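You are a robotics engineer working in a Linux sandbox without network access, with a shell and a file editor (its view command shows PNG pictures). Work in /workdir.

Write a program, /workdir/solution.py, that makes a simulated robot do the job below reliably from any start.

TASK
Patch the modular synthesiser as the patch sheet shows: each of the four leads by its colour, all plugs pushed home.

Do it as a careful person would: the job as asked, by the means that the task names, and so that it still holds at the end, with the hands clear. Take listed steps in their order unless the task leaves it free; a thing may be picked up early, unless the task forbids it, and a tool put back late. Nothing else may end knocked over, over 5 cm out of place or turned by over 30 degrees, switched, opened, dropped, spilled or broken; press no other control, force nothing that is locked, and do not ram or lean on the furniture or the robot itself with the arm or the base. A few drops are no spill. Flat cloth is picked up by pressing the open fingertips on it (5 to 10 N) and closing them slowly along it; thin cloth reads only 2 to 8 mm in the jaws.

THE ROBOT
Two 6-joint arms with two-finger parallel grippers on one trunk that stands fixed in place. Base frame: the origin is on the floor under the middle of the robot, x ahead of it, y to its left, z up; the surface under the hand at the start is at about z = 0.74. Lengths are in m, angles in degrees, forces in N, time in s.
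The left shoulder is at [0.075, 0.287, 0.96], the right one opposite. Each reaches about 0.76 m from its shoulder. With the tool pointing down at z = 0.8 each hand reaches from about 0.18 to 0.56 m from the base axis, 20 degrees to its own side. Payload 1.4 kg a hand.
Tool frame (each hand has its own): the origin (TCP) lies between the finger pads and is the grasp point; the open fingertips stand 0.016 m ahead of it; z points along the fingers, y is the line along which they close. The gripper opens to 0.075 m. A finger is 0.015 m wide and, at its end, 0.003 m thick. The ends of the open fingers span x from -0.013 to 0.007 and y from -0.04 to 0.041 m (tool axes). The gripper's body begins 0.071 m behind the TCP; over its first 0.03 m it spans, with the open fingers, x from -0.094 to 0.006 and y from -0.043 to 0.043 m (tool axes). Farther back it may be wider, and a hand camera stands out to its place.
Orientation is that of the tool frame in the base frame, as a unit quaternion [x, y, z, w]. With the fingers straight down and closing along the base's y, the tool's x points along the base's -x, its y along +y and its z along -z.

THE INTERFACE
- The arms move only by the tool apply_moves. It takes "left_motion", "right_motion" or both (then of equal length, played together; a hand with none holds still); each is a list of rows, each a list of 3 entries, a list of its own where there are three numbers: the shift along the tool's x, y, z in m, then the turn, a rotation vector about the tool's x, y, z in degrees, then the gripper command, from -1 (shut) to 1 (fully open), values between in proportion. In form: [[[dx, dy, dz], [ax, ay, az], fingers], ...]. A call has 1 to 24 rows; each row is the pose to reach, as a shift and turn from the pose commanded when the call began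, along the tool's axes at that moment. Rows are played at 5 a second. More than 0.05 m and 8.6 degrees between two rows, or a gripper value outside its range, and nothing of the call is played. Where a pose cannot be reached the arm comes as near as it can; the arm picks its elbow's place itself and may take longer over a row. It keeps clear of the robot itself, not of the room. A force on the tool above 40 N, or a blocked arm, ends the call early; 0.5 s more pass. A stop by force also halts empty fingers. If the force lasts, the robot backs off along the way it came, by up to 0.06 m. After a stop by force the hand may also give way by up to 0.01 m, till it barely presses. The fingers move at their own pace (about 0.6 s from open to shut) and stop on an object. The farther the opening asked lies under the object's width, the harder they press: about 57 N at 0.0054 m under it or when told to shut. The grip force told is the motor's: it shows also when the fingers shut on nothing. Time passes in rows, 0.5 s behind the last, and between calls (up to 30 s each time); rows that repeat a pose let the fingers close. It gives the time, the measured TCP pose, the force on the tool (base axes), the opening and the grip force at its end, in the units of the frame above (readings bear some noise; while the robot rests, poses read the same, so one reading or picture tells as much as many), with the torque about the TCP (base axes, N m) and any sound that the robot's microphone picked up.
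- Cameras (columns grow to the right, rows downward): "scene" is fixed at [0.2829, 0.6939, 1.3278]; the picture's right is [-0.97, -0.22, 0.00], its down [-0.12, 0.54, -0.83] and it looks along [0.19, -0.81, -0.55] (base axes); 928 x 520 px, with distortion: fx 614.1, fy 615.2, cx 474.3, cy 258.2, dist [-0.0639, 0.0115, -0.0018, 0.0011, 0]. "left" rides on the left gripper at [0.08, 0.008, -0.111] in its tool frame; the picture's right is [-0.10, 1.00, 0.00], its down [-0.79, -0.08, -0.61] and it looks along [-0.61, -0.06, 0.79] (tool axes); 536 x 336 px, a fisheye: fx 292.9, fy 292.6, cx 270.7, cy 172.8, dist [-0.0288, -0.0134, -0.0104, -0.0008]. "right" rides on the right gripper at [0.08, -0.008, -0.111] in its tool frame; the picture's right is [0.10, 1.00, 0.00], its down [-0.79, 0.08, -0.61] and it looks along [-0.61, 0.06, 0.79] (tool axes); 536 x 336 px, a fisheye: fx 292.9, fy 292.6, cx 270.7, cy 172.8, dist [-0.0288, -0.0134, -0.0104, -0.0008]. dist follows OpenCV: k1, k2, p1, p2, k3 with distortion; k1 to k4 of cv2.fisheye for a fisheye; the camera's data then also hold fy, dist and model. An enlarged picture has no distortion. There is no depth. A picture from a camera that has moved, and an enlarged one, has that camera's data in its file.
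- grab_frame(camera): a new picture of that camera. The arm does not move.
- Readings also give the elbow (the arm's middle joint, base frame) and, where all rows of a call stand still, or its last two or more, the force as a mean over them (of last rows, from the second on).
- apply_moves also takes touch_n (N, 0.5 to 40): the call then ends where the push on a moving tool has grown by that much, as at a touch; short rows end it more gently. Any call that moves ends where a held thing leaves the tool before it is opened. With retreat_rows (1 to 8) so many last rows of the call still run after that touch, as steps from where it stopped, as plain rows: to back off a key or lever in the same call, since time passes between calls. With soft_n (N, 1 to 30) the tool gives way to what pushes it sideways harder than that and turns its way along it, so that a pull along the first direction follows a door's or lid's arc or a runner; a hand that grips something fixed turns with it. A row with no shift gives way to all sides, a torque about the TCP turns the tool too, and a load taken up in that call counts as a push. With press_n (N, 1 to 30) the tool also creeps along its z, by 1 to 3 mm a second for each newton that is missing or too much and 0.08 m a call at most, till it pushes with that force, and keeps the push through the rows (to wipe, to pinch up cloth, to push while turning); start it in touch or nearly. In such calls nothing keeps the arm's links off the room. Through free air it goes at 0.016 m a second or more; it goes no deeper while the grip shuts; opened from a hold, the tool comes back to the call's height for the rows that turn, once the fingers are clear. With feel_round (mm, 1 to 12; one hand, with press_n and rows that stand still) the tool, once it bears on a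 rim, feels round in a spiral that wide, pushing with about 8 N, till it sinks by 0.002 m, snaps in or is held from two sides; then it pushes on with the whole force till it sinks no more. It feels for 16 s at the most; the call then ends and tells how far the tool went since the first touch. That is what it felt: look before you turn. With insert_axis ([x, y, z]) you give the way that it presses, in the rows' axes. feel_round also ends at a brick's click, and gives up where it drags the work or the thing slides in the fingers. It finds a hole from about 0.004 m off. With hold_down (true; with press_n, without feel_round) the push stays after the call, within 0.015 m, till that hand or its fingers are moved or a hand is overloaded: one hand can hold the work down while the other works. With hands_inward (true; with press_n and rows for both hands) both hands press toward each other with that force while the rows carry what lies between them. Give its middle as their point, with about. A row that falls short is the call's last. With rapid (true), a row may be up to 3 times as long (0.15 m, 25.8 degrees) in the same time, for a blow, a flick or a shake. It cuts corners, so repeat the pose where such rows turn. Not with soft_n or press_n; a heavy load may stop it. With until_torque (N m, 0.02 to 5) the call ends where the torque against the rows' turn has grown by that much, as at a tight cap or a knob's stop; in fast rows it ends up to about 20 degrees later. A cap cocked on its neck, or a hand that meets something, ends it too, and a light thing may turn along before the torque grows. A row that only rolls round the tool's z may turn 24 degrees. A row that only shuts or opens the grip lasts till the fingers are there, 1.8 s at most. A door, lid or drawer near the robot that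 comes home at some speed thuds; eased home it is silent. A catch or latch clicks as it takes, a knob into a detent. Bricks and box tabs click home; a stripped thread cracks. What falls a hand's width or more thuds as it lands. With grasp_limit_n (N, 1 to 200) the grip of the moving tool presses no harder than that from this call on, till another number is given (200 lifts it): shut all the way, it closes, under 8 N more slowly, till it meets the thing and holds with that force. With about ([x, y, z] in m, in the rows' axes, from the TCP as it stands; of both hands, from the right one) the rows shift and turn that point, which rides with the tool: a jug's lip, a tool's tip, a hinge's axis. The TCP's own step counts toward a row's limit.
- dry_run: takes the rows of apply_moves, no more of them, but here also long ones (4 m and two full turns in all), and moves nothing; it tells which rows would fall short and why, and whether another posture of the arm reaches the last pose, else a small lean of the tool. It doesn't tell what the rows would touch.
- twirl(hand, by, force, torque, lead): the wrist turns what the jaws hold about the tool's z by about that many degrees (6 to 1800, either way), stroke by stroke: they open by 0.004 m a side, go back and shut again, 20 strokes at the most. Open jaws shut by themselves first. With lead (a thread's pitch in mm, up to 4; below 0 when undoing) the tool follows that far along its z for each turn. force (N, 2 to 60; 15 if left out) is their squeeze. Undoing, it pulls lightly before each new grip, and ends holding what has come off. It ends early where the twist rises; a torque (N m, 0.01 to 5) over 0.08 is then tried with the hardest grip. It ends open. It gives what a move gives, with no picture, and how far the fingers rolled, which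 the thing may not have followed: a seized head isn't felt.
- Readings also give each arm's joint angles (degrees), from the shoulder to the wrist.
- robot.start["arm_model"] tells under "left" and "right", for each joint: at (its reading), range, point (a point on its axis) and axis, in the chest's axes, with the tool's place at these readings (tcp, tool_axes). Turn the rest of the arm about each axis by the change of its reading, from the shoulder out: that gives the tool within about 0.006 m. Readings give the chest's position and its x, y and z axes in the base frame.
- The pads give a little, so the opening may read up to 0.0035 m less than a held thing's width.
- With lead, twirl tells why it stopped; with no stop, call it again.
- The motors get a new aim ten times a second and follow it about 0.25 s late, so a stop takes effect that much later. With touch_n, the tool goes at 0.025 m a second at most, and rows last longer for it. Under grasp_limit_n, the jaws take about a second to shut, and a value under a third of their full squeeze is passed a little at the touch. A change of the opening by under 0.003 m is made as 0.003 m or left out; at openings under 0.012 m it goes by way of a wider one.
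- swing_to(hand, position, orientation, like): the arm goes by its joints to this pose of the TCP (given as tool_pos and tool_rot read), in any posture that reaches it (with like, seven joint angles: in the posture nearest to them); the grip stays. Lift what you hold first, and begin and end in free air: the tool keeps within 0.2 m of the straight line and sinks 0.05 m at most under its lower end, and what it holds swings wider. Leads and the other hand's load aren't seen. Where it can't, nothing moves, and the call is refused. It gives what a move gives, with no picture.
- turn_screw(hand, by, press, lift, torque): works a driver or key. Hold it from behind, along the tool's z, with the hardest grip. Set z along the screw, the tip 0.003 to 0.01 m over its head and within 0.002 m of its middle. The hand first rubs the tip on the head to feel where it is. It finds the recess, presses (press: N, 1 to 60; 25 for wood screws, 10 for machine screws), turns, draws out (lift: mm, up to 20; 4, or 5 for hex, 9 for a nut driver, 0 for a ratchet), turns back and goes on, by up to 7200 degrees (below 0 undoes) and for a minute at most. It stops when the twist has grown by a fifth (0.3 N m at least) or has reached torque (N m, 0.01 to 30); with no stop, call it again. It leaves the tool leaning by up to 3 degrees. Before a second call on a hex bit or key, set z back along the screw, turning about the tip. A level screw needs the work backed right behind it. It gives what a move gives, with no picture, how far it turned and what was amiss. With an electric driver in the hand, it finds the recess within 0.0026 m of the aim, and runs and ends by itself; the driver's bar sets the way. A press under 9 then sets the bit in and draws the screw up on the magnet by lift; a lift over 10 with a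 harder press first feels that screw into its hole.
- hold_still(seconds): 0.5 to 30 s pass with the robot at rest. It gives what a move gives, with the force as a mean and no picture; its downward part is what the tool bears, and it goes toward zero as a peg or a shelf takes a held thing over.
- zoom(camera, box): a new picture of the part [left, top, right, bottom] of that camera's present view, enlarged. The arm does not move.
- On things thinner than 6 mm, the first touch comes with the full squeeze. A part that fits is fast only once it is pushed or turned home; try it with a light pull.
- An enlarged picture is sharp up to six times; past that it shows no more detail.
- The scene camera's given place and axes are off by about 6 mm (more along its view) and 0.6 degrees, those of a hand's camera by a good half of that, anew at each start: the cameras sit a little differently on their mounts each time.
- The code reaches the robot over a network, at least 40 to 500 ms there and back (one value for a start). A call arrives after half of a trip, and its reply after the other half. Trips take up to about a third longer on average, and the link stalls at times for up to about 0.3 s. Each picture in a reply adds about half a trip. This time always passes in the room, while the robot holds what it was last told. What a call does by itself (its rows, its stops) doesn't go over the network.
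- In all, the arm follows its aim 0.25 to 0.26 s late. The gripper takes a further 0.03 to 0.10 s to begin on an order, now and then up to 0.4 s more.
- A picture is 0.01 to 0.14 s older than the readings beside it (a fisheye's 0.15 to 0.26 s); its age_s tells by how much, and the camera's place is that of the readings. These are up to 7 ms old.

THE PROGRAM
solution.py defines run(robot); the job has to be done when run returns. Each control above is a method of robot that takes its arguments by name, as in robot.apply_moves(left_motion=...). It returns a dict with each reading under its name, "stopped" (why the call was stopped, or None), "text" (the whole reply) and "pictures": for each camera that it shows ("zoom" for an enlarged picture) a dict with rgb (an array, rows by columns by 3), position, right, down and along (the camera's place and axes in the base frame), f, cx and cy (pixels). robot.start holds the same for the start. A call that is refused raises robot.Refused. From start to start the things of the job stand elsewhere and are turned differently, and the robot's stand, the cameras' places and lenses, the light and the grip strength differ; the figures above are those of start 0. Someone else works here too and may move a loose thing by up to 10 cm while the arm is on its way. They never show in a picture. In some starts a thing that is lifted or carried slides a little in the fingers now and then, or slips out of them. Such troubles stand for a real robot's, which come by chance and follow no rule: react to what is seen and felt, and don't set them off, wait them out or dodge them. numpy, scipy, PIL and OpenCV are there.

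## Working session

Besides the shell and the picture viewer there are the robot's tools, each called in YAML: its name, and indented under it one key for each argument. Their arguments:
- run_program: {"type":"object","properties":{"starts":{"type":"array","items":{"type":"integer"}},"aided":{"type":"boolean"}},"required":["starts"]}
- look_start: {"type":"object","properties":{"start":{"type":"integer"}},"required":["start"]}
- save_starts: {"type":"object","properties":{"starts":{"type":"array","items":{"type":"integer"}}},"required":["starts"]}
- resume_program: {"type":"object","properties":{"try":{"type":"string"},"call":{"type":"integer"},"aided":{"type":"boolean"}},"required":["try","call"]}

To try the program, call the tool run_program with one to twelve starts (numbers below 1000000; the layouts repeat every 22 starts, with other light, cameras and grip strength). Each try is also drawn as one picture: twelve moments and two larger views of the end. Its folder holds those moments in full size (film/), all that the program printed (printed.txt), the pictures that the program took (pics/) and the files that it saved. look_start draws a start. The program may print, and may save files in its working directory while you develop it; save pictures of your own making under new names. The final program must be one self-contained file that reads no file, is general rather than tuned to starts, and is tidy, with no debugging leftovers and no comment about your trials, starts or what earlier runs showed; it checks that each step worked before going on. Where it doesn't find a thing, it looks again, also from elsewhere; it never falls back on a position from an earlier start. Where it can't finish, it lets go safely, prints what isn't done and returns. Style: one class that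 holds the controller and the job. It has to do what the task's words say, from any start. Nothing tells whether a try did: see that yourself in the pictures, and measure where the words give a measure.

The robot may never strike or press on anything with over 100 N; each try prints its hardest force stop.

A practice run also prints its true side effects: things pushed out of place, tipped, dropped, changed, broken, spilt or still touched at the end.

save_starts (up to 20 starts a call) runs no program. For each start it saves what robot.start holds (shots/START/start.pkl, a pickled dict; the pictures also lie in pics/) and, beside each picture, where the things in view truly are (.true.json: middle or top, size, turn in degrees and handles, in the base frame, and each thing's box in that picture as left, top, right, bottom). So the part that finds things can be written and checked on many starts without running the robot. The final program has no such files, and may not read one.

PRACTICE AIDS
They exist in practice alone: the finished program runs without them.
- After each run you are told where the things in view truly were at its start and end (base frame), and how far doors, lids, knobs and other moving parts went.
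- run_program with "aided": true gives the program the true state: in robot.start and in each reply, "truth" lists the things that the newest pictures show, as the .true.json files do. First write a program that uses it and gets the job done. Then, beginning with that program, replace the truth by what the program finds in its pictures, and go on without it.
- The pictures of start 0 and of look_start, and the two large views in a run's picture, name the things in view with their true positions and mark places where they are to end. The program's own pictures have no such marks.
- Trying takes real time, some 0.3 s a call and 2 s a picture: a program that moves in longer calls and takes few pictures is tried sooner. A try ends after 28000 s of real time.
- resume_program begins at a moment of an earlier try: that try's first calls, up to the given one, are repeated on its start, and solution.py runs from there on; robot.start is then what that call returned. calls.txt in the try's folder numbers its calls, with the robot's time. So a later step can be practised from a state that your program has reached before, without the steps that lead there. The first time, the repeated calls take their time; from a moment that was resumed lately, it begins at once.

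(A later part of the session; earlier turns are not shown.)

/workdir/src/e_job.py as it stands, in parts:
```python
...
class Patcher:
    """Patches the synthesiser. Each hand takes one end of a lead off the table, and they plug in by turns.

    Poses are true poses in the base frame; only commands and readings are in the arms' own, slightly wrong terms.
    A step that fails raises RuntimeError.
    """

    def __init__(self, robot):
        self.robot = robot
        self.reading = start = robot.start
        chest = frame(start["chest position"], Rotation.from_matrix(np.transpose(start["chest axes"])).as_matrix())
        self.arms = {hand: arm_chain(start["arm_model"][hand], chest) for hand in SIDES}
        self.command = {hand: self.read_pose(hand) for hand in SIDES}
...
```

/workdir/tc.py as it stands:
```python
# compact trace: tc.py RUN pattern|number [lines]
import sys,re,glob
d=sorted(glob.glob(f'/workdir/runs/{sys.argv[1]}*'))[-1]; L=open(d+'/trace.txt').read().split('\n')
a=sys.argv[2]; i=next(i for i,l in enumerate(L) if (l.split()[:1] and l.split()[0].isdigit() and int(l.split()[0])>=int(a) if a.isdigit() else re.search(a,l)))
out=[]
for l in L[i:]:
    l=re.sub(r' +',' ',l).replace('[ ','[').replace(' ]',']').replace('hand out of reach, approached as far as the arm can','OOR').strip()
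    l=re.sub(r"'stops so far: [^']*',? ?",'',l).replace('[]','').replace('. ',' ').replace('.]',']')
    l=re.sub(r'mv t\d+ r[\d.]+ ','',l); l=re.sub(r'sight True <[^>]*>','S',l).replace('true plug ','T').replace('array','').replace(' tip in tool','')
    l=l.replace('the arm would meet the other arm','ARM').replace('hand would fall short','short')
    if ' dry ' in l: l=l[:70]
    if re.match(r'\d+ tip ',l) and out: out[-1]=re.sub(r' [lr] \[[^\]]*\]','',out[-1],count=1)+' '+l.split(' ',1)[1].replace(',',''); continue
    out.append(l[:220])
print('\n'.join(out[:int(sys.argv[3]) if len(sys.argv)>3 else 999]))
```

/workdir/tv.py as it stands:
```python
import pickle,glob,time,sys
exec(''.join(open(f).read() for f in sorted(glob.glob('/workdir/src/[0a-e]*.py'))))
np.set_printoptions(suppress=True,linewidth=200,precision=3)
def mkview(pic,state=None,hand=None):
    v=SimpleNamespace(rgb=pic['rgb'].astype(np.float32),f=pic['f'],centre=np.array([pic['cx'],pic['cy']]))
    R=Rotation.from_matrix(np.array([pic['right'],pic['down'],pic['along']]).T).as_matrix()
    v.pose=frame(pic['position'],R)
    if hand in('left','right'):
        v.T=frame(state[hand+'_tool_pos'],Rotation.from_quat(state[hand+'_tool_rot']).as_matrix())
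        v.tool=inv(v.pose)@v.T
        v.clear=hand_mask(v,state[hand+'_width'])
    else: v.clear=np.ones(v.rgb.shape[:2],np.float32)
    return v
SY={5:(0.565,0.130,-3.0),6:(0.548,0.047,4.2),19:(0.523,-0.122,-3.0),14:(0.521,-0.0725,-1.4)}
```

run_program:
  starts: [134,129,133,145]
  aided: true

```text
start 134: the program ran to its end; ended at 582 s after 547 calls; force stops 0; side effects: none; picture: runs/031_start134/film.png
truly, at the start (base frame, m): red synthesiser lead middle [0.389, 0.161, 0.744]; red patch plug middle [0.31, 0.114, 0.746], turned -45.0 degrees; red patch plug middle [0.329, 0.09, 0.745], turned -54.0 degrees; yellow synthesiser lead middle [0.39, -0.243, 0.743]; yellow patch plug middle [0.302, -0.276, 0.745], turned -56.0 degrees; yellow patch plug middle [0.327, -0.313, 0.745], turned -56.0 degrees; green synthesiser lead middle [0.368, 0.192, 0.744]; green patch plug middle [0.287, 0.238, 0.745], turned -105.0 degrees; green patch plug middle [0.274, 0.2, 0.745], turned -108.0 degrees; blue synthesiser lead middle [0.351, 0.058, 0.743]; blue patch plug middle [0.257, 0.055, 0.745], turned -75.0 degrees; blue patch plug middle [0.268, 0.013, 0.745], turned -75.0 degrees; oscillator knob middle [0.552, 0.098, 0.805], turned to -0.0 degrees (shut -135.0, open 135.0); amplifier knob middle [0.554, -0.142, 0.805], turned to -0.0 degrees (shut -135.0, open 135.0); envelope knob middle [0.553, -0.082, 0.805], turned to -0.0 degrees (shut -135.0, open 135.0); filter knob middle [0.553, 0.038, 0.805], turned to -0.0 degrees (shut -135.0, open 135.0)
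truly, at the end (base frame, m): red synthesiser lead middle [0.554, 0.084, 0.885]; red patch plug middle [0.518, 0.113, 0.808], turned -130.0 degrees; red patch plug middle [0.519, 0.053, 0.808], turned -47.0 degrees; yellow synthesiser lead middle [0.496, 0.013, 0.898]; yellow patch plug middle [0.519, -0.007, 0.808], turned 5.0 degrees; yellow patch plug middle [0.486, 0.038, 0.808], turned 174.0 degrees; green synthesiser lead middle [0.502, -0.119, 0.898]; green patch plug middle [0.487, -0.142, 0.808], turned 0.0 degrees; green patch plug middle [0.519, -0.097, 0.808], turned -165.0 degrees; blue synthesiser lead middle [0.541, -0.051, 0.888]; blue patch plug middle [0.519, 0.023, 0.808], turned -69.0 degrees; blue patch plug middle [0.52, -0.127, 0.808], turned -90.0 degrees; amplifier knob middle [0.554, -0.142, 0.805], turned to 0.0 degrees (shut -135.0, open 135.0); oscillator knob middle [0.552, 0.098, 0.805], turned to 0.0 degrees (shut -135.0, open 135.0); envelope knob middle [0.553, -0.082, 0.805], turned to 0.0 degrees (shut -135.0, open 135.0); filter knob middle [0.553, 0.038, 0.805], turned to 0.0 degrees (shut -135.0, open 135.0)
truly, parts that move: oscillator knob turns from -135 (shut) to 135 (open) degrees: -0 at the start, -0 to -0 on the way, 0 at the end; amplifier knob turns from -135 (shut) to 135 (open) degrees: -0 at the start, -0 to -0 on the way, 0 at the end; envelope knob turns from -135 (shut) to 135 (open) degrees: -0 at the start, -0 to -0 on the way, 0 at the end; filter knob turns from -135 (shut) to 135 (open) degrees: -0 at the start, -0 to -0 on the way, 0 at the end; wave knob turns from -135 (shut) to 135 (open) degrees: -0 at the start, -0 to -0 on the way, 0 at the end
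calls 547 real 1243

start 129: the program ran to its end; ended at 1846 s after 1500 calls; force stops 0; side effects: none; picture: runs/031_start129/film.png
truly, at the start (base frame, m): red synthesiser lead middle [0.428, -0.061, 0.743]; red patch plug middle [0.335, -0.074, 0.745], turned -69.0 degrees; red patch plug middle [0.351, -0.115, 0.746], turned -69.0 degrees; yellow synthesiser lead middle [0.337, -0.23, 0.743]; yellow patch plug middle [0.249, -0.262, 0.745], turned -56.0 degrees; yellow patch plug middle [0.273, -0.299, 0.745], turned -57.0 degrees; green synthesiser lead middle [0.339, 0.062, 0.743]; green patch plug middle [0.279, 0.135, 0.745], turned -126.0 degrees; green patch plug middle [0.253, 0.099, 0.745], turned -126.0 degrees; blue synthesiser lead middle [0.338, -0.133, 0.743]; blue patch plug middle [0.245, -0.135, 0.745], turned -75.0 degrees; blue patch plug middle [0.256, -0.178, 0.745], turned -75.0 degrees; amplifier knob middle [0.539, -0.243, 0.805], turned to -0.0 degrees (shut -135.0, open 135.0); envelope knob middle [0.542, -0.183, 0.805], turned to -0.0 degrees (shut -135.0, open 135.0); wave knob middle [0.545, -0.123, 0.805], turned to -0.0 degrees (shut -135.0, open 135.0); modular synthesiser middle [0.523, -0.122, 0.77], turned -93.0 degrees
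truly, at the end (base frame, m): red synthesiser lead middle [0.505, -0.017, 0.896]; red patch plug middle [0.515, -0.047, 0.808], turned -42.0 degrees; red patch plug middle [0.518, 0.014, 0.808], turned 171.0 degrees; yellow synthesiser lead middle [0.397, 0.166, 0.756]; yellow patch plug middle [0.373, 0.157, 0.748], turned 22.0 degrees; yellow patch plug middle [0.377, 0.095, 0.745], turned 87.0 degrees; green synthesiser lead middle [0.341, 0.067, 0.743]; green patch plug middle [0.278, 0.136, 0.745], turned -122.0 degrees; green patch plug middle [0.251, 0.099, 0.745], turned -122.0 degrees; blue synthesiser lead middle [0.37, -0.212, 0.755]; blue patch plug middle [0.376, -0.15, 0.75], turned 120.0 degrees; blue patch plug middle [0.329, -0.179, 0.748], turned -156.0 degrees; amplifier knob middle [0.539, -0.243, 0.805], turned to 0.0 degrees (shut -135.0, open 135.0); envelope knob middle [0.542, -0.183, 0.805], turned to 0.0 degrees (shut -135.0, open 135.0); oscillator knob middle [0.551, -0.003, 0.805], turned to 0.0 degrees (shut -135.0, open 135.0); wave knob middle [0.545, -0.123, 0.805], turned to 0.0 degrees (shut -135.0, open 135.0)
truly, parts that move: amplifier knob turns from -135 (shut) to 135 (open) degrees: -0 at the start, -0 to -0 on the way, 0 at the end; envelope knob turns from -135 (shut) to 135 (open) degrees: -0 at the start, -0 to -0 on the way, 0 at the end; wave knob turns from -135 (shut) to 135 (open) degrees: -0 at the start, -0 to -0 on the way, 0 at the end; filter knob turns from -135 (shut) to 135 (open) degrees: -0 at the start, -0 to -0 on the way, 0 at the end; oscillator knob turns from -135 (shut) to 135 (open) degrees: -0 at the start, -0 to -0 on the way, 0 at the end
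The blue lead has to be taken up again: a blue plug does not sit right in the fingers.
The blue lead has to be taken up again: the right hand did not get where it was sent.
The blue lead has to be taken up again: the right hand did not get where it was sent.
The blue lead has to be taken up again: the right hand did not get where it was sent.
The blue lead has to be taken up again: the left hand did not catch the hanging plug.
The blue lead has to be taken up again: the right hand did not get where it was sent.
The yellow lead has to be taken up again: the right hand did not get where it was sent.
The yellow lead has to be taken up again: a yellow plug does not sit right in the fingers.
The yellow lead has to be taken up again: a yellow plug does not sit right in the fingers.
The yellow lead has to be taken up again: the lead does not come out from under the synthesiser.
The yellow lead has to be taken up again: the right hand did not get where it was sent.
The yellow lead has to be taken up again: the left hand did not get where it was sent.
FAILED AssertionError()
calls 1500 real 3763

start 133: the program ran to its end; ended at 577 s after 314 calls; force stops 0; side effects: ms case tipped; picture: runs/031_start133/film.png
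truly, at the start (base frame, m): red synthesiser lead middle [0.458, 0.053, 0.743]; red patch plug middle [0.364, 0.055, 0.745], turned -78.0 degrees; red patch plug middle [0.374, 0.012, 0.745], turned -78.0 degrees; yellow synthesiser lead middle [0.352, -0.289, 0.743]; yellow patch plug middle [0.286, -0.221, 0.745], turned -122.0 degrees; yellow patch plug middle [0.263, -0.259, 0.745], turned -122.0 degrees; green synthesiser lead middle [0.399, 0.166, 0.743]; green patch plug middle [0.311, 0.199, 0.745], turned -97.0 degrees; green patch plug middle [0.306, 0.155, 0.745], turned -97.0 degrees; blue synthesiser lead middle [0.432, -0.147, 0.743]; blue patch plug middle [0.339, -0.134, 0.745], turned -85.0 degrees; blue patch plug middle [0.343, -0.178, 0.745], turned -85.0 degrees; oscillator knob middle [0.54, 0.062, 0.805], turned to 0.0 degrees (shut -135.0, open 135.0); filter knob middle [0.547, 0.003, 0.805], turned to 0.0 degrees (shut -135.0, open 135.0); wave knob middle [0.553, -0.057, 0.805], turned to 0.0 degrees (shut -135.0, open 135.0); envelope knob middle [0.56, -0.117, 0.805], turned to 0.0 degrees (shut -135.0, open 135.0)
truly, at the end (base frame, m): red synthesiser lead middle [0.415, -0.079, 0.748]; red patch plug middle [0.491, -0.068, 0.747], turned 138.0 degrees; red patch plug middle [0.468, -0.015, 0.748], turned 123.0 degrees; yellow synthesiser lead middle [0.352, -0.289, 0.743]; yellow patch plug middle [0.286, -0.221, 0.745], turned -122.0 degrees; yellow patch plug middle [0.263, -0.259, 0.745], turned -122.0 degrees; green synthesiser lead middle [0.4, 0.17, 0.743]; green patch plug middle [0.311, 0.199, 0.745], turned -96.0 degrees; green patch plug middle [0.307, 0.156, 0.745], turned -94.0 degrees; blue synthesiser lead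 middle [0.432, -0.147, 0.743]; blue patch plug middle [0.339, -0.134, 0.745], turned -85.0 degrees; blue patch plug middle [0.343, -0.178, 0.745], turned -85.0 degrees; modular synthesiser middle [0.599, -0.051, 0.809], turned -74.0 degrees; oscillator knob middle [0.599, 0.074, 0.787], turned to 0.0 degrees (shut -135.0, open 135.0); filter knob middle [0.616, 0.016, 0.787], turned to 0.0 degrees (shut -135.0, open 135.0); amplifier knob middle [0.666, -0.156, 0.787], turned to 0.0 degrees (shut -135.0, open 135.0)
truly, parts that move: oscillator knob turns from -135 (shut) to 135 (open) degrees: 0 at the start, 0 to 0 on the way, 0 at the end; filter knob turns from -135 (shut) to 135 (open) degrees: 0 at the start, 0 to 0 on the way, 0 at the end; wave knob turns from -135 (shut) to 135 (open) degrees: 0 at the start, 0 to 0 on the way, 0 at the end; envelope knob turns from -135 (shut) to 135 (open) degrees: 0 at the start, 0 to 0 on the way, 0 at the end; amplifier knob turns from -135 (shut) to 135 (open) degrees: 0 at the start, 0 to 0 on the way, 0 at the end
The red lead has to be taken up again: the left hand did not get where it was sent.
The red lead has to be taken up again: the synthesiser is not to be seen.
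The red lead has to be taken up again: the synthesiser is not to be seen.
The red lead has to be taken up again: the synthesiser is not to be seen.
The red lead has to be taken up again: the synthesiser is not to be seen.
The red lead has to be taken up again: the synthesiser is not to be seen.
The blue lead has to be taken up again: the synthesiser is not to be seen.
The blue lead has to be taken up again: the synthesiser is not to be seen.
The blue lead has to be taken up again: the synthesiser is not to be seen.
The blue lead has to be taken up again: the synthesiser is not to be seen.
The blue lead has to be taken up again: the synthesiser is not to be seen.
The blue lead has to be taken up again: the synthesiser is not to be seen.
The yellow lead has to be taken up again: the synthesiser is not to be seen.
The yellow lead has to be taken up again: the synthesiser is not to be seen.
The yellow lead has to be taken up again: the synthesiser is not to be seen.
The yellow lead has to be taken up again: the synthesiser is not to be seen.
The yellow lead has to be taken up again: the synthesiser is not to be seen.
The yellow lead has to be taken up again: the synthesiser is not to be seen.
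The green lead has to be taken up again: the synthesiser is not to be seen.
The green lead has to be taken up again: the synthesiser is not to be seen.
The green lead has to be taken up again: the synthesiser is not to be seen.
The green lead has to be taken up again: the synthesiser is not to be seen.
The green lead has to be taken up again: the synthesiser is not to be seen.
The green lead has to be taken up again: the synthesiser is not to be seen.
Stopping: the synthesiser is not to be seen.
Not done: the red lead has 2 of its plugs still loose.
Not done: the blue lead has 2 of its plugs still loose.
Not done: the yellow lead has 2 of its plugs still loose.
Not done: the green lead has 2 of its plugs still loose.
calls 314 real 704

start 145: the program ran to its end; ended at 2176 s after 1500 calls; force stops 0; side effects: ms green lead a is still touched; picture: runs/031_start145/film.png
truly, at the start (base frame, m): red synthesiser lead middle [0.456, 0.112, 0.743]; red patch plug middle [0.366, 0.14, 0.745], turned -94.0 degrees; red patch plug middle [0.363, 0.096, 0.745], turned -94.0 degrees; yellow synthesiser lead middle [0.514, -0.3, 0.743]; yellow patch plug middle [0.42, -0.3, 0.745], turned -77.0 degrees; yellow patch plug middle [0.43, -0.342, 0.745], turned -77.0 degrees; green synthesiser lead middle [0.484, 0.191, 0.742]; green patch plug middle [0.428, 0.235, 0.745], turned -104.0 degrees; green patch plug middle [0.417, 0.192, 0.745], turned -104.0 degrees; blue synthesiser lead middle [0.463, -0.117, 0.743]; blue patch plug middle [0.372, -0.096, 0.745], turned -90.0 degrees; blue patch plug middle [0.372, -0.14, 0.745], turned -90.0 degrees; amplifier knob middle [0.571, -0.083, 0.805], turned to -0.0 degrees (shut -135.0, open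 135.0); oscillator knob middle [0.571, 0.157, 0.805], turned to -0.0 degrees (shut -135.0, open 135.0); filter knob middle [0.571, 0.097, 0.805], turned to -0.0 degrees (shut -135.0, open 135.0); wave knob middle [0.571, 0.037, 0.805], turned to -0.0 degrees (shut -135.0, open 135.0)
truly, at the end (base frame, m): red synthesiser lead middle [0.571, 0.144, 0.892]; red patch plug middle [0.548, 0.182, 0.808], turned -125.0 degrees; red patch plug middle [0.539, 0.122, 0.808], turned -68.0 degrees; yellow synthesiser lead middle [0.363, 0.028, 0.762]; yellow patch plug middle [0.301, 0.026, 0.747], turned -104.0 degrees; yellow patch plug middle [0.329, -0.038, 0.752], turned -80.0 degrees; green synthesiser lead middle [0.396, 0.003, 1.028]; green patch plug middle [0.383, -0.066, 1.08], turned 29.0 degrees; green patch plug middle [0.415, 0.01, 0.895], turned 150.0 degrees; blue synthesiser lead middle [0.349, -0.042, 0.753]; blue patch plug middle [0.34, 0.065, 0.749], turned 54.0 degrees; blue patch plug middle [0.373, -0.128, 0.748], turned 105.0 degrees; filter knob middle [0.571, 0.102, 0.805], turned to -0.0 degrees (shut -135.0, open 135.0); wave knob middle [0.562, 0.043, 0.805], turned to -0.0 degrees (shut -135.0, open 135.0); modular synthesiser middle [0.54, 0.046, 0.77], turned -98.0 degrees; oscillator knob middle [0.58, 0.162, 0.805], turned to -0.0 degrees (shut -135.0, open 135.0)
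truly, parts that move: amplifier knob turns from -135 (shut) to 135 (open) degrees: -0 at the start, -0 to -0 on the way, -0 at the end; oscillator knob turns from -135 (shut) to 135 (open) degrees: -0 at the start, -0 to -0 on the way, -0 at the end; filter knob turns from -135 (shut) to 135 (open) degrees: -0 at the start, -0 to -0 on the way, -0 at the end; wave knob turns from -135 (shut) to 135 (open) degrees: -0 at the start, -0 to -0 on the way, -0 at the end; envelope knob turns from -135 (shut) to 135 (open) degrees: 0 at the start, 0 to 0 on the way, -0 at the end
The blue lead has to be taken up again: the left hand did not get where it was sent.
The blue lead has to be taken up again: the left hand did not get where it was sent.
The blue lead has to be taken up again: the left hand did not get where it was sent.
The blue lead has to be taken up again: the left hand did not catch the hanging plug.
The blue lead has to be taken up again: the left hand did not get where it was sent.
The blue lead has to be taken up again: the right hand did not get where it was sent.
The yellow lead has to be taken up again: the right hand did not get where it was sent.
The yellow lead has to be taken up again: the right hand did not get where it was sent.
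The yellow lead has to be taken up again: the left hand did not get where it was sent.
The yellow lead has to be taken up again: the left hand did not get where it was sent.
The yellow lead has to be taken up again: the left hand did not get where it was sent.
The yellow lead has to be taken up again: the left hand did not catch the hanging plug.
FAILED AssertionError()
calls 1500 real 3696
```

```bash
cd /workdir && python sm.py 031 | sed 's/RuntimeError//g; s/did not get where it was sent/NOGO/g' | cut -c1-260 | grep -v "^ .@[0-9]*  \[[0-9]* find_panel"
```

```text
031_start129
 R@20 0CrC ! cl cr  LEAN!@89  LEAN!@92 cl | r@120 t0 h1 e0 n6 19/2.0 ok . g0.0 | l@155 t1 h1 e0 n2 16/0 ok . g-0.1 
 B@183 0CrC ! cl cr  LEAN!@251  LEAN!@254 cl  LEAN!@282  LEAN!@285 cl  LEAN!@312  LEAN!@315 cl  [346 gauge ('a blue plug does not sit right in the fingers')] 
 B@350 1ClC ! PULL cr cl [453 catch ('the right hand NOGO')] 
 B@458 2CrC ! PULL cl [540 catch ('the right hand NOGO')] 
 B@545 3CrC ! cl [636 catch ('the right hand NOGO')] 
 B@641 4CrC ! cl [736 catch ('the left hand did not catch the hanging plug')] 
 B@740 5CrC ! cl [809 catch ('the right hand NOGO')] 
 Y@814 0CrC ! cl cr [879 close_in ('the right hand NOGO')] 
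 Y@883 1ClC ! cr cl  LEAN!@952  LEAN!@955 cl  LEAN!@981  LEAN!@984 cl!@1007 !@1027   LEAN!@1050  LEAN!@1053 cl!@1076   [1096 gauge ('a yellow plug does not sit right in the fingers')] 
 Y@1099 2CrC ! PULL cl cr  LEAN!@1202  LEAN!@1205 cl  LEAN!@1232  LEAN!@1235 cl  LEAN!@1261  LEAN!@1264 cl  [1287 gauge ('a yellow plug does not sit right in the fingers')] 
 Y@1291 3ClC ! PULL  [1324 pull_out ('the lead does not come out from under the synth] 
 Y@1328 4CrC ! PULL cl  [1401 regrasp ('the right hand NOGO')] 
 Y@1404 5ClC ! PULL cr [1480 catch ('the left hand NOGO')] 
 G@1485 0ClC [1500 play AssertionError()] 
031_start133
 R@20 0ClC ! PULL cr STOP@47  [48 catch ('the left hand NOGO')]  THUD@51 
031_start134
 R@21 0ClC ! cr cl | r@90 t1 h1 e0 n3 19/0.0 ok . g0.1 | l@116 t0 h1 e0 n3 19/0.0 ok . g0.1 
 B@145 0ClC ! cr cl | r@212 t0 h1 e0 n2 16/0 ok . g0.1 | l@239 t1 h1 e0 n1 12/0 ok . g0.1 
 Y@264 0CrC ! cl cr | r@331 t0 h1 e3 n22 26/3.5 ok . g-0.2 | l@382 t0 h1 e0 n7 19/0.0 ok . g0.3 
 G@415 0ClC ! cr cl | l@482 t1 h1 e0 n6 19/2.0 ok . g-0.0 | r@515 t0 h1 e0 n3 19/0.0 ok . g0.2 
031_start145
 R@20 0ClC ! cr cl | r@88 t0 h1 e0 n11 22/0.0 ok . g0.0 | l@120 t1 h1 e0 n7 19/0.0 ok . g-0.1 
 B@153 0CrC ! PULL cl cr  LEAN!@281  LEAN!@284 cr?@310  [349 catch ('the left hand NOGO')] 
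 B@354 1ClC ! cr [444 catch ('the left hand NOGO')] 
 B@449 2ClC ! cr?@493 ?@550  [553 catch ('the left hand NOGO')] 
 B@558 3CrC ! cl [654 catch ('the left hand did not catch the hanging plug')] 
 B@658 4ClC ! cr [738 catch ('the left hand NOGO')] 
 B@743 5CrC ! cl [821 catch ('the right hand NOGO')] 
 Y@826 0CrC ! cl cr [887 close_in ('the right hand NOGO')] 
 Y@891 1ClC ! PULL cr [931 close_in ('the right hand NOGO')] 
 Y@935 2ClC ! PULL cr [1007 catch ('the left hand NOGO')] 
 Y@1012 3ClC! lC ! PULL cr [1122 catch ('the left hand NOGO')] 
 Y@1127 4ClC ! cr [1213 catch ('the left hand NOGO')] 
 Y@1218 5ClC ! cr cl [1408 catch ('the left hand did not catch the hanging plug')] 
 G@1412 0ClC ! PULL cr cl [1500 play AssertionError()] 
```

```bash
cd /workdir && python tc.py 031_start133 "> pick_up" 45 | cut -c1-170
```

```text
23 > pick_up 0 0.0945
23 > survey
24 6 l [327.1 122.2 1001.9] [0 -1.1 0] F[0.2 -0.8 0] w75.1 g0 r [328.8 -120.2 1001] [-5 -0.4 -1.1] F[-1.8 -0.8 -1.6] w75.1 g0
26 < survey [[<[365.6 12.9 745.3] h12>,<[356.2 55.7 745.3] h12>],[_,_]]
27 6 r [307.7 -256.5 969.7] [-5.5 -4 -0.9] F[1.4 -0.2 0.5] w75.1 g0
28 > pick left <[365.6 12.9 745.3] h12> carrying_grasp
30 9 l [377.5 18.3 798.6] [12.5 -1.2 0.3] F[0.6 -0.5 0.3] w59.9 g0
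31 plug_near <[365.2 8.9 746] h12> err [1 -1.1 0.9] -0 tilt -0.7 true 0
33 5 l [375.3 13.4 772.8] [12.2 -1.6 0.4] F[-0.9 0.8 -0.6] w34.0 g0
34 plug_near <[364.1 9.1 747.5] h12> err [-0.1 -0.8 2.1] -0 tilt -2.0 true 0
36 2 l [375.5 12.2 770.5] [12.1 -1.3 0.1] F[0.8 0.6 0.5] w21.8 g0
37 4 l [373.7 12.3 757.5] [12.1 -1.2 -0.1] F[0.6 0.4 2.4] w21.8 g0
37 > shut_on left <[364.1 9.1 746.7] h12> False
38 4 l [373.4 13.4 757.6] [12.1 -1 0.3] F[1.3 0.1 1.2] w9.2 g57
39 inspect True grip [11.6 -0.1 -5.5] axis -2.3 -0.1
39 < shut_on True
39 < pick True
39 < pick_up left
40 3 l [376.7 13.6 791.5] [12.2 -0.5 0.3] F[1.1 -0.8 -1.5] w9.2 g57
40 > pull_out left 0.0945
41 5 r [306.6 -382.3 971.2] [-5.6 -3.8 0] F[0.7 0.4 0.2] w75.1 g0
42 24 l [415.9 38.2 878.5] [-5.1 21 2.6] F[4.2 -3.3 -7.5] w8.9 g56
43 24 l [419.2 -0 1004.6] [-11 33.6 10.2] F[-4.5 10.2 -13] w8.9 g57
44 11 l [428.9 -33.8 1062] [-14.7 41.3 13.2] F[-1.1 4.3 -10.1] w8.9 g57
45 5 l [440.5 -45.4 1090.8] [-13.9 48 11.9] F[1.5 1.4 -5.2] w8.9 g57 ["left OOR: row 4 (row 4: the arm can't take that pose from this posture; short by 0.007 m and 1.0 de
46 10 l [447.4 -73.1 1190.5] [11.1 65.3 -16.4] F[0.1 0.4 -1.3] w8.9 g57
46 > catch right
47 15 l [442.2 -4.2 1146.6] [-76.7 34.6 26.1] F[0.7 -0.5 0.7] w8.9 g58 stopped in row 15 (left hand): the arm was blocked; the commanded pose is now the measured one ['st
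48 7 l [442.2 -4.2 1146.6] [-76.7 34.6 26.1] F[0.7 -0.5 1.1] w8.9 g57 ['left OOR: row 1 (row 1: joint 3, 4 at its end (1 is at the shoulder); short by 0.019 m and 3.0 deg
48 ! catch RuntimeError('the left hand did not get where it was sent')
48 ! take_lead RuntimeError('the left hand did not get where it was sent')
48 > lay_down
49 10 r [305 -396.9 968.3] [-5.1 -4.2 -0.2] F[1.6 0.1 1.4] w75.1 g0 
50 24 l [442.3 -4.5 1145.9] [-76.3 34.3 25.6] F[0.1 -0.2 -1.2] w8.9 g58 ["left OOR: row 1 (row 1: the arm can't take that pose from this posture; short by 0.007 m and 0.0
51 3 l [441.2 -4.9 1146.9] [-76.3 34.3 25.6] F[1.5 0 -0.9] w21.8 g0 ['heard: thud, thud', ]
52 2 l [441.3 -4.4 1146.9] [-76.3 34.3 25.6] F[0 0.6 -0.3] w21.8 g0 
52 > take_lead 1
52 > find_panel
53 15 l [388.2 120.1 1000.3] [-10.1 24.3 -0.4] F[0.3 -0.7 0.2] w21.8 g0 r [386.2 -121.5 998] [4.4 23.6 2] F[-0.7 -0.9 -1] w75.1 g0 
56 3 l [399.2 180 981.3] [-4.9 34.2 -0.8] F[-0.2 -0.7 0.9] w21.8 g0 r [397.7 -176.8 979.6] [-0.9 33.7 2.7] F[0.2 1 0.4] w75.1 g0 
59 5 l [338.1 102.5 1031.7] [-19.8 19.7 -0.4] F[-1.3 0.7 -0.9] w21.8 g0 r [334.9 -101.3 1027.5] [14.6 19 1.2] F[-0.2 -0.7 -1.1] w75.1 g0 
61 ! find_panel RuntimeError('the synthesiser is not to be seen')
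61 ! take_lead RuntimeError('the synthesiser is not to be seen')
61 > lay_down
62 15 l [307.2 397 973.5] [0.1 -3.8 -1.3] F[-0.7 -0.9 -1.2] w21.8 g0 
```

```bash
cd /workdir && grep -h " lean \(True\|False\)" runs/031_start134/trace.txt runs/031_start129/trace.txt runs/031_start145/trace.txt | sed 's/  */ /g' | cut -c1-80 | head -44; rm -f view/m.png; python rv.py 031_start129 4 390 88-92 250-254 281-282
```

```text
 89 lean True grip [11.9 0.2 -0.2] axis 25.7 0.2 tilt 14.2 14
 90 lean True grip [10.5 -0.2 1.8] axis 30.5 0.2 tilt 9.7 9
211 lean True grip [9.6 0.2 1.4] axis 27.1 0.0 tilt 12.8 12
212 lean True grip [11. -0. 0.6] axis 29.7 0.2 tilt 10.0 9
330 lean True grip [10. -0. 0.3] axis 27.5 0.2 tilt 12.2 12
331 lean True grip [10.7 0.2 1.2] axis 26.0 -0.2 tilt 14.4 14
481 lean True grip [10.9 0.1 0.9] axis 29.1 -0.1 tilt 11.0 10
482 lean True grip [11. -0. 0.8] axis 25.8 -0.1 tilt 13.8 13
 89 lean False grip [11.8 -0. -2.8] axis 27.3 -0.1 tilt 12.8 14
 90 lean True grip [12.2 0.1 -2.3] axis 27.6 0.1 tilt 13.0 12
 92 lean False grip [11.8 -0. -2.8] axis 27.3 -0.1 tilt 13.0 14
 93 lean True grip [12.2 0.1 -2.3] axis 27.6 0.1 tilt 12.7 12
119 lean True grip [12.2 0.1 -2.4] axis 27.7 0.1 tilt 12.5 12
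120 lean True grip [11.4 -0.1 1.8] axis 32.1 0.1 tilt 8.4 8
251 lean False grip [ 9.4 -0.1 2.7] axis 27.2 0.1 tilt 13.2 13
252 lean True grip [12.9 0. -2.7] axis 23.3 0.1 tilt 16.8 16
254 lean False grip [ 9.7 -0.1 2.7] axis 27.2 0.1 tilt 13.7 13
255 lean True grip [12.9 0. -2.7] axis 23.3 0.1 tilt 17.1 16
281 lean True grip [12.8 0. -2.7] axis 23.4 0.1 tilt 16.5 16
282 lean False grip [11.1 -0. 2.8] axis 34.7 0.5 tilt 5.3 5
284 lean True grip [12.8 0. -2.7] axis 23.5 0.1 tilt 16.9 16
285 lean False grip [11.1 -0. 2.8] axis 34.6 0.5 tilt 6.0 6
311 lean True grip [12.8 0. -2.7] axis 23.4 0.1 tilt 16.6 16
312 lean False grip [10.9 -0. 2.4] axis 36.5 -0.1 tilt 3.5 3
314 lean True grip [12.8 0. -2.7] axis 23.4 0.1 tilt 16.8 16
315 lean False grip [11. -0. 2.5] axis 36.4 -0.1 tilt 3.9 4
951 lean True grip [10.7 0.1 -1.9] axis 28.0 0.2 tilt 12.3 12
952 lean False grip [11.1 -0.2 3.2] axis 29.4 0.3 tilt 11.1 11
954 lean True grip [10.7 0.1 -1.9] axis 27.9 0.2 tilt 12.7 12
955 lean False grip [11. -0.2 3.3] axis 29.6 0.3 tilt 11.0 11
980 lean True grip [10.7 0.1 -2. ] axis 28.0 0.2 tilt 12.3 12
981 lean False grip [10.6 -0.1 3.1] axis 33.2 0.1 tilt 7.5 7
983 lean True grip [10.6 0.1 -1.9] axis 27.9 0.2 tilt 12.7 12
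984 lean False grip [10.6 -0.1 3.1] axis 33.1 0.1 tilt 7.5 7
1049 lean True grip [10.6 0.1 -2. ] axis 28.1 0.2 tilt 11.9 12
1050 lean False grip [11.4 0. -3.6] axis 26.9 0.5 tilt 13.9 7
1052 lean True grip [10.7 0.1 -2. ] axis 27.8 0.2 tilt 12.5 12
1053 lean False grip [11.4 0. -3.6] axis 26.9 0.5 tilt 13.8 7
1202 lean False grip [11.3 -0.1 2.4] axis 29.0 0.2 tilt 11.2 11
1203 lean True grip [12.4 0. -2.3] axis 28.9 0.1 tilt 11.3 11
1205 lean False grip [11.5 -0.1 2.3] axis 29.1 0.2 tilt 11.3 11
1206 lean True grip [12.4 0. -2.3] axis 29.0 0.1 tilt 11.1 11
1231 lean True grip [12.4 0. -2.3] axis 29.0 0.1 tilt 10.6 10
1232 lean False grip [12.2 -0.2 2.1] axis 32.6 0.4 tilt 8.0 8
[89, 90, 92, 251, 252, 254, 281, 282]
```

```bash
cd /workdir && for r in 031_start129 031_start145; do grep -B4 "! \(catch\|close_in\|regrasp\) RuntimeError('the .* hand did not get" runs/$r/trace.txt | grep " mv " | sed 's/  */ /g; s/hand out of reach, approached as far as the arm can/OOR/; s/F\[[^]]*\]//g; s/the arm would meet the other arm/ARM/; s/mv t[0-9]* r[0-9.]*//' | cut -c1-200 | head -22; done
```

```text
451  9 l [339.9 175.4 904.5] [-61.3 49.9 0.6]  w49.9 g0 
452  24 r [ 418.8 -43.8 1097.2] [117.5 26.4 -17.5]  w9.3 g60 ['right OOR: row 18 (row 18: joint 4 at its end (1 is at the shoulder); short by 0.003 m and 2.0 degrees)']
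453  14 r [ 424.6 -42.6 1098.7] [123.9 43.7 -19.8]  w9.3 g60 ['right OOR: row 5 (row 5: joint 4 at its end (1 is at the shoulder); short by 0.006 m and 5.0 degrees)']
538  9 l [340.5 197.2 902.4] [-60.8 49.9 -0.7]  w49.9 g0 
539  24 r [ 420.9 -55.6 1113.1] [119.5 25.5 -20.7]  w9.0 g60 ['right OOR: row 18 (row 18: joint 4 at its end (1 is at the shoulder); short by 0.008 m and 5.0 degrees)']
540  15 r [ 426.8 -56.2 1113.3] [124.9 44.9 -22.6]  w9.0 g60 ['right OOR: row 6 (row 6: joint 4 at its end (1 is at the shoulder); short by 0.007 m and 7.0 degrees)']
634  11 l [203.9 116.5 960.6] [-47.2 56.9 1.8]  w49.9 g0 ["left OOR: row 3 (row 3: the arm would meet the robot's body; short by 0.008 m and 0.0 degrees)"]
635  24 r [ 421.4 -57.1 1112.4] [119.1 25.8 -20.8]  w9.0 g60 ['right OOR: row 18 (row 18: joint 4 at its end (1 is at the shoulder); short by 0.008 m and 5.0 degrees)']
636  15 r [ 426.4 -56.7 1114.4] [123.6 45.9 -22. ]  w9.0 g60 ['right OOR: row 5 (row 5: joint 4 at its end (1 is at the shoulder); short by 0.004 m and 3.0 degrees)']
807  12 l [341.2 156.2 904.2] [-60.6 50.1 -0.1]  w49.9 g0 
808  24 r [ 408. -53.5 1111.9] [111.1 29. -16.5]  w8.7 g60 ['right OOR: row 16 (row 16: joint 4 at its end (1 is at the shoulder); short by 0.004 m and 3.0 degrees)']
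809  15 r [ 417.1 -53.2 1113. ] [119.7 46.5 -18.3]  w8.7 g61 ['right OOR: row 5 (row 5: joint 4 at its end (1 is at the shoulder); short by 0.004 m and 4.0 degrees)']
878  14 r [289.1 -74.5 885.6] [20.2 58. 14.6]  w49.9 g0 ["right OOR: row 4 (row 4: the arm would meet the robot's body; short by 0.004 m and 1.0 degrees)"]
879  7 r [289. -74.5 885.5] [20.4 58. 14.5]  w49.9 g0 ["right OOR: row 1 (row 1: the arm would meet the robot's body; short by 0.011 m and 2.0 degrees)"]
1399  24 l [377.4 45.6 907.4] [-49.4 48. 11.8]  w8.4 g60 r [ 391.5 -74.8 1057.9] [10.2 40.9 6.7]  w8.4 g60 
1400  10 l [363.2 64.6 953.4] [-29.7 45.6 0.4]  w8.4 g60 r [391.6 -58.6 995.6] [17.8 55.6 8.8]  w8.4 g60 
1401  4 l [365.8 64.9 959.7] [-29.1 46.5 0.3]  w8.4 g60 r [388. -61.4 987.7] [18.7 53.6 7.8]  w8.4 g60 
1478  11 r [ 333.9 -164.5 894. ] [55. 48.3 4.2]  w49.9 g0 
1479  24 l [ 406.4 37.4 1114.6] [-111.8 28.4 17.3]  w9.3 g60 ['left OOR: row 17 (row 17: joint 4 at its end (1 is at the shoulder); short by 0.008 m and 5.0 degrees)']
1480  16 l [ 416.4 38.3 1119.5] [-122.4 43.6 20.8]  w9.3 g60 ['left OOR: row 6 (row 6: joint 4 at its end (1 is at the shoulder); short by 0.007 m and 5.0 degrees)']
347  10 r [ 338.3 -150.7 903.6] [51.8 51.7 6.4]  w50.1 g0 
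348  24 l [ 423.6 46.9 1103.3] [-117.7 27.1 18.9]  w9.0 g58 ['left OOR: row 17 (row 17: joint 4 at its end (1 is at the shoulder); short by 0.003 m and 2.0 degrees)']
349  14 l [ 428.1 46.4 1103.7] [-124.2 44.6 20.9]  w9.0 g58 ['left OOR: row 5 (row 5: joint 4 at its end (1 is at the shoulder); short by 0.007 m and 5.0 degrees)']
442  12 r [ 342.1 -156.8 906. ] [52.9 51.4 5.7]  w50.1 g0 
443  24 l [ 419.7 55.2 1120.3] [-117.6 27.8 20.9]  w8.4 g58 ['left OOR: row 18 (row 18: joint 4 at its end (1 is at the shoulder); short by 0.005 m and 3.0 degrees)']
444  14 l [ 424.9 54.1 1120.6] [-124.3 45.7 23. ]  w8.4 g58 ['left OOR: row 5 (row 5: joint 4 at its end (1 is at the shoulder); short by 0.005 m and 6.0 degrees)']
551  10 r [ 341.9 -217.9 903.6] [52.6 51. 5.5]  w50.1 g0 
552  24 l [ 419. 55. 1122.1] [-117.7 27.9 21.1]  w9.0 g58 ['left OOR: row 18 (row 18: joint 4 at its end (1 is at the shoulder); short by 0.005 m and 3.0 degrees)']
553  14 l [ 424.2 54.7 1122.3] [-124.4 44.6 23.7]  w9.0 g58 ['left OOR: row 5 (row 5: joint 4 at its end (1 is at the shoulder); short by 0.006 m and 5.0 degrees)']
736  12 r [ 343.1 -150.3 907.6] [52.5 52.1 5.7]  w50.1 g0 
737  24 l [ 411.3 52.7 1115.3] [-110.9 30. 17. ]  w9.0 g58 ['left OOR: row 16 (row 16: joint 4 at its end (1 is at the shoulder); short by 0.005 m and 3.0 degrees)']
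738  15 l [ 418.2 53.1 1118.3] [-120.8 46.8 19.9]  w9.0 g58 ['left OOR: row 5 (row 5: joint 4 at its end (1 is at the shoulder); short by 0.004 m and 3.0 degrees)']
819  11 l [216.5 128.5 952. ] [-41.8 55.3 -3.1]  w50.1 g0 ["left OOR: row 3 (row 3: the arm would meet the robot's body; short by 0.016 m and 0.0 degrees)"]
820  24 r [ 411.6 -37.7 1134.6] [110.2 30.1 -20.8]  w8.7 g58 ['right OOR: row 17 (row 17: joint 4 at its end (1 is at the shoulder); short by 0.004 m and 2.0 degrees)']
821  15 r [ 419.6 -42.5 1133.2] [121.3 43. -22.8]  w8.7 g58 ['right OOR: row 6 (row 6: joint 4 at its end (1 is at the shoulder); short by 0.004 m and 3.0 degrees)']
886  15 r [285. -56.8 896.9] [ 9.2 59.8 27.6]  w50.1 g0 ["right OOR: row 5 (row 5: the arm would meet the robot's body; short by 0.006 m and 2.0 degrees)"]
887  8 r [285.3 -57.1 896.9] [ 9.1 59.8 27.8]  w50.1 g0 ["right OOR: row 1 (row 1: the arm would meet the robot's body; short by 0.008 m and 2.0 degrees)"]
930  14 r [271.8 -37.6 903. ] [11.1 61.1 31.4]  w50.1 g0 ["right OOR: row 5 (row 5: the arm would meet the robot's body; short by 0.003 m and 1.0 degrees)"]
931  6 r [271.8 -37.5 903. ] [11.1 61.1 31.4]  w50.1 g0 ["right OOR: row 1 (row 1: the arm would meet the robot's body; short by 0.013 m and 3.0 degrees)"]
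1005  11 r [ 339.7 -155. 904.8] [52.4 51.6 6.3]  w50.1 g0 
1006  24 l [ 414.8 54. 1112.1] [-111.7 29.1 17.2]  w9.0 g59 ['left OOR: row 16 (row 16: joint 4 at its end (1 is at the shoulder); short by 0.003 m and 2.0 degrees)']
1007  15 l [ 424.2 53.4 1114.9] [-120.4 47.4 19.6]  w9.0 g58 ['left OOR: row 5 (row 5: joint 4 at its end (1 is at the shoulder); short by 0.005 m and 4.0 degrees)']
```

```bash
cd /workdir && ls && wc -l src/*.py devlog.py && cat build.sh && cat src/0_head.py
```

```text
__pycache__
bench.py
bench2.py
bench3.py
build.sh
cal.pkl
dev.py
devlog.py
devlog_table.py
e1.py
e2.py
e3.py
ed.py
kin.py
last.py
lay.py
mont.py
ms.py
pics
rect.py
runs
rv.py
shots
sm.py
solution.py
src
src_table
start0
t1.py
t10.py
t11.py
t12.py
t13.py
t14.py
t15.py
t16.py
t17.py
t18.py
t19.py
t2.py
t20.py
t21.py
t22.py
t23.py
t24.py
t25.py
t26.py
t27.py
t28.py
t29.py
t3.py
t30.py
t31.py
t32.py
t33.py
t34.py
t35.py
t36.py
t37.py
t38.py
t39.py
t4.py
t40.py
t5.py
t6.py
t7.py
t8.py
t8b.py
t9.py
tc.py
tr.sh
tt.sh
tv.py
view
x1.py
x2.py
x3.py
x4.py
x5.py
   60 src/0_head.py
   60 src/a_geom.py
  222 src/b_panel.py
  274 src/c_plugs.py
  161 src/d_arms.py
  851 src/e_job.py
  102 devlog.py
 1730 total
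#!/bin/bash
# ./build.sh [final | experiment.py]
cd /workdir; cat src/[0a-z]_*.py > solution.py
[ "$1" = final ] || cat devlog.py $1 >> solution.py
python -m py_compile solution.py && wc -l solution.py
from itertools import islice, product
from types import SimpleNamespace

import cv2
import numpy as np
from numpy.linalg import inv, norm
from scipy import ndimage
from scipy.optimize import least_squares
from scipy.spatial.transform import Rotation

TABLE_Z = 0.74
PANEL_Z = 0.798
PANEL_DEPTH = 0.13
MODULE_WIDTH = 0.06
KNOB_X = 0.0225
RING_RADIUS = 0.00525
JACKS = {name: np.array([x, y, 0.0]) for name, x, y in [
    ("OSCILLATOR RAMP", -0.012, 0.135), ("OSCILLATOR PULSE", -0.012, 0.105), ("OSCILLATOR PITCH", -0.045, 0.12),
    ("FILTER IN", -0.012, 0.075), ("FILTER OUT", -0.012, 0.045), ("FILTER CUTOFF", -0.045, 0.06),
    ("WAVE SINE", -0.012, 0.015), ("WAVE STEP", -0.012, -0.015),
    ("ENVELOPE GATE", -0.012, -0.045), ("ENVELOPE OUT", -0.012, -0.075),
    ("AMPLIFIER IN", -0.012, -0.105), ("AMPLIFIER OUT", -0.012, -0.135), ("AMPLIFIER LEVEL", -0.045, -0.12)]}
MODULE_COLOURS = np.array([[180, 191, 203], [70, 73, 82], [143, 184, 206], [197, 197, 168], [74, 85, 100]], float)
RING_COLOUR = np.array([122, 134, 146.])
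SCREW_COLOUR = np.array([178, 187, 198.])
CASE_COLOUR = np.array([30, 33, 35.])
CHEEK_COLOUR = np.array([150, 110, 90.])
PAPER_COLOUR = np.array([210, 213, 205.])



COLOURS = ("red", "blue", "yellow", "green")
PIN_LENGTH = 0.014
BARREL_LENGTH = 0.026
BARREL_RADIUS = 0.0051
# A plug's outline. Sides: distance from the barrel's face, radius, taper. Rims: distance, radius, offset, facing.
PLUG_SIDES = np.array([[along, BARREL_RADIUS, 0] for along in np.linspace(0.002, 0.0245, 16)]
                      + [[0.0006, 0.00485, -0.4], [0.0275, 0.0034, 0], [0.0287, 0.0034, 0], [0.031, 0.003, 0]])
PLUG_RIMS = np.array([[0, 0.00455, side, -1] for side in np.linspace(0.0021, 0.0039, 6)]
                     + [[0.026, 0.0047, side, 1] for side in (0.0038, 0.004, 0.0042)])

MAP_CORNER, MAP_CELL, MAP_SHAPE = np.array([0.15, -0.5, TABLE_Z + 0.002]), 0.004, (110, 250)

SIDES = {"left": 1, "right": -1}
OTHER = {"left": "right", "right": "left"}
STIFFNESS = np.array([80, 80, 80, 10, 10, 10.])
GREATEST_LAG = 0.195
GREATEST_TWIST = 0.39
FULL_WIDTH = 0.075
PICK_WIDTH = 0.022
CAGE_WIDTH = 0.0135
FINGERTIP = 0.016
GRIP_PLACE, GRIP_DEPTH, GRIP_LEAN = 0.012, 0.0025, 27
PICK_PITCH = -30
CATCHING_PLACE = np.array([0.39, 0, 0.86])
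BENCH_EDGE, BENCH_TOP = 0.17, 0.87
WIDE_BOX = [100, 0, 436, 336]
FINGER_BOX = [165, 60, 375, 270]
PANEL_BOX = [150, 0, 390, 240]
PLUG_BOX = [210, 90, 330, 210]
```

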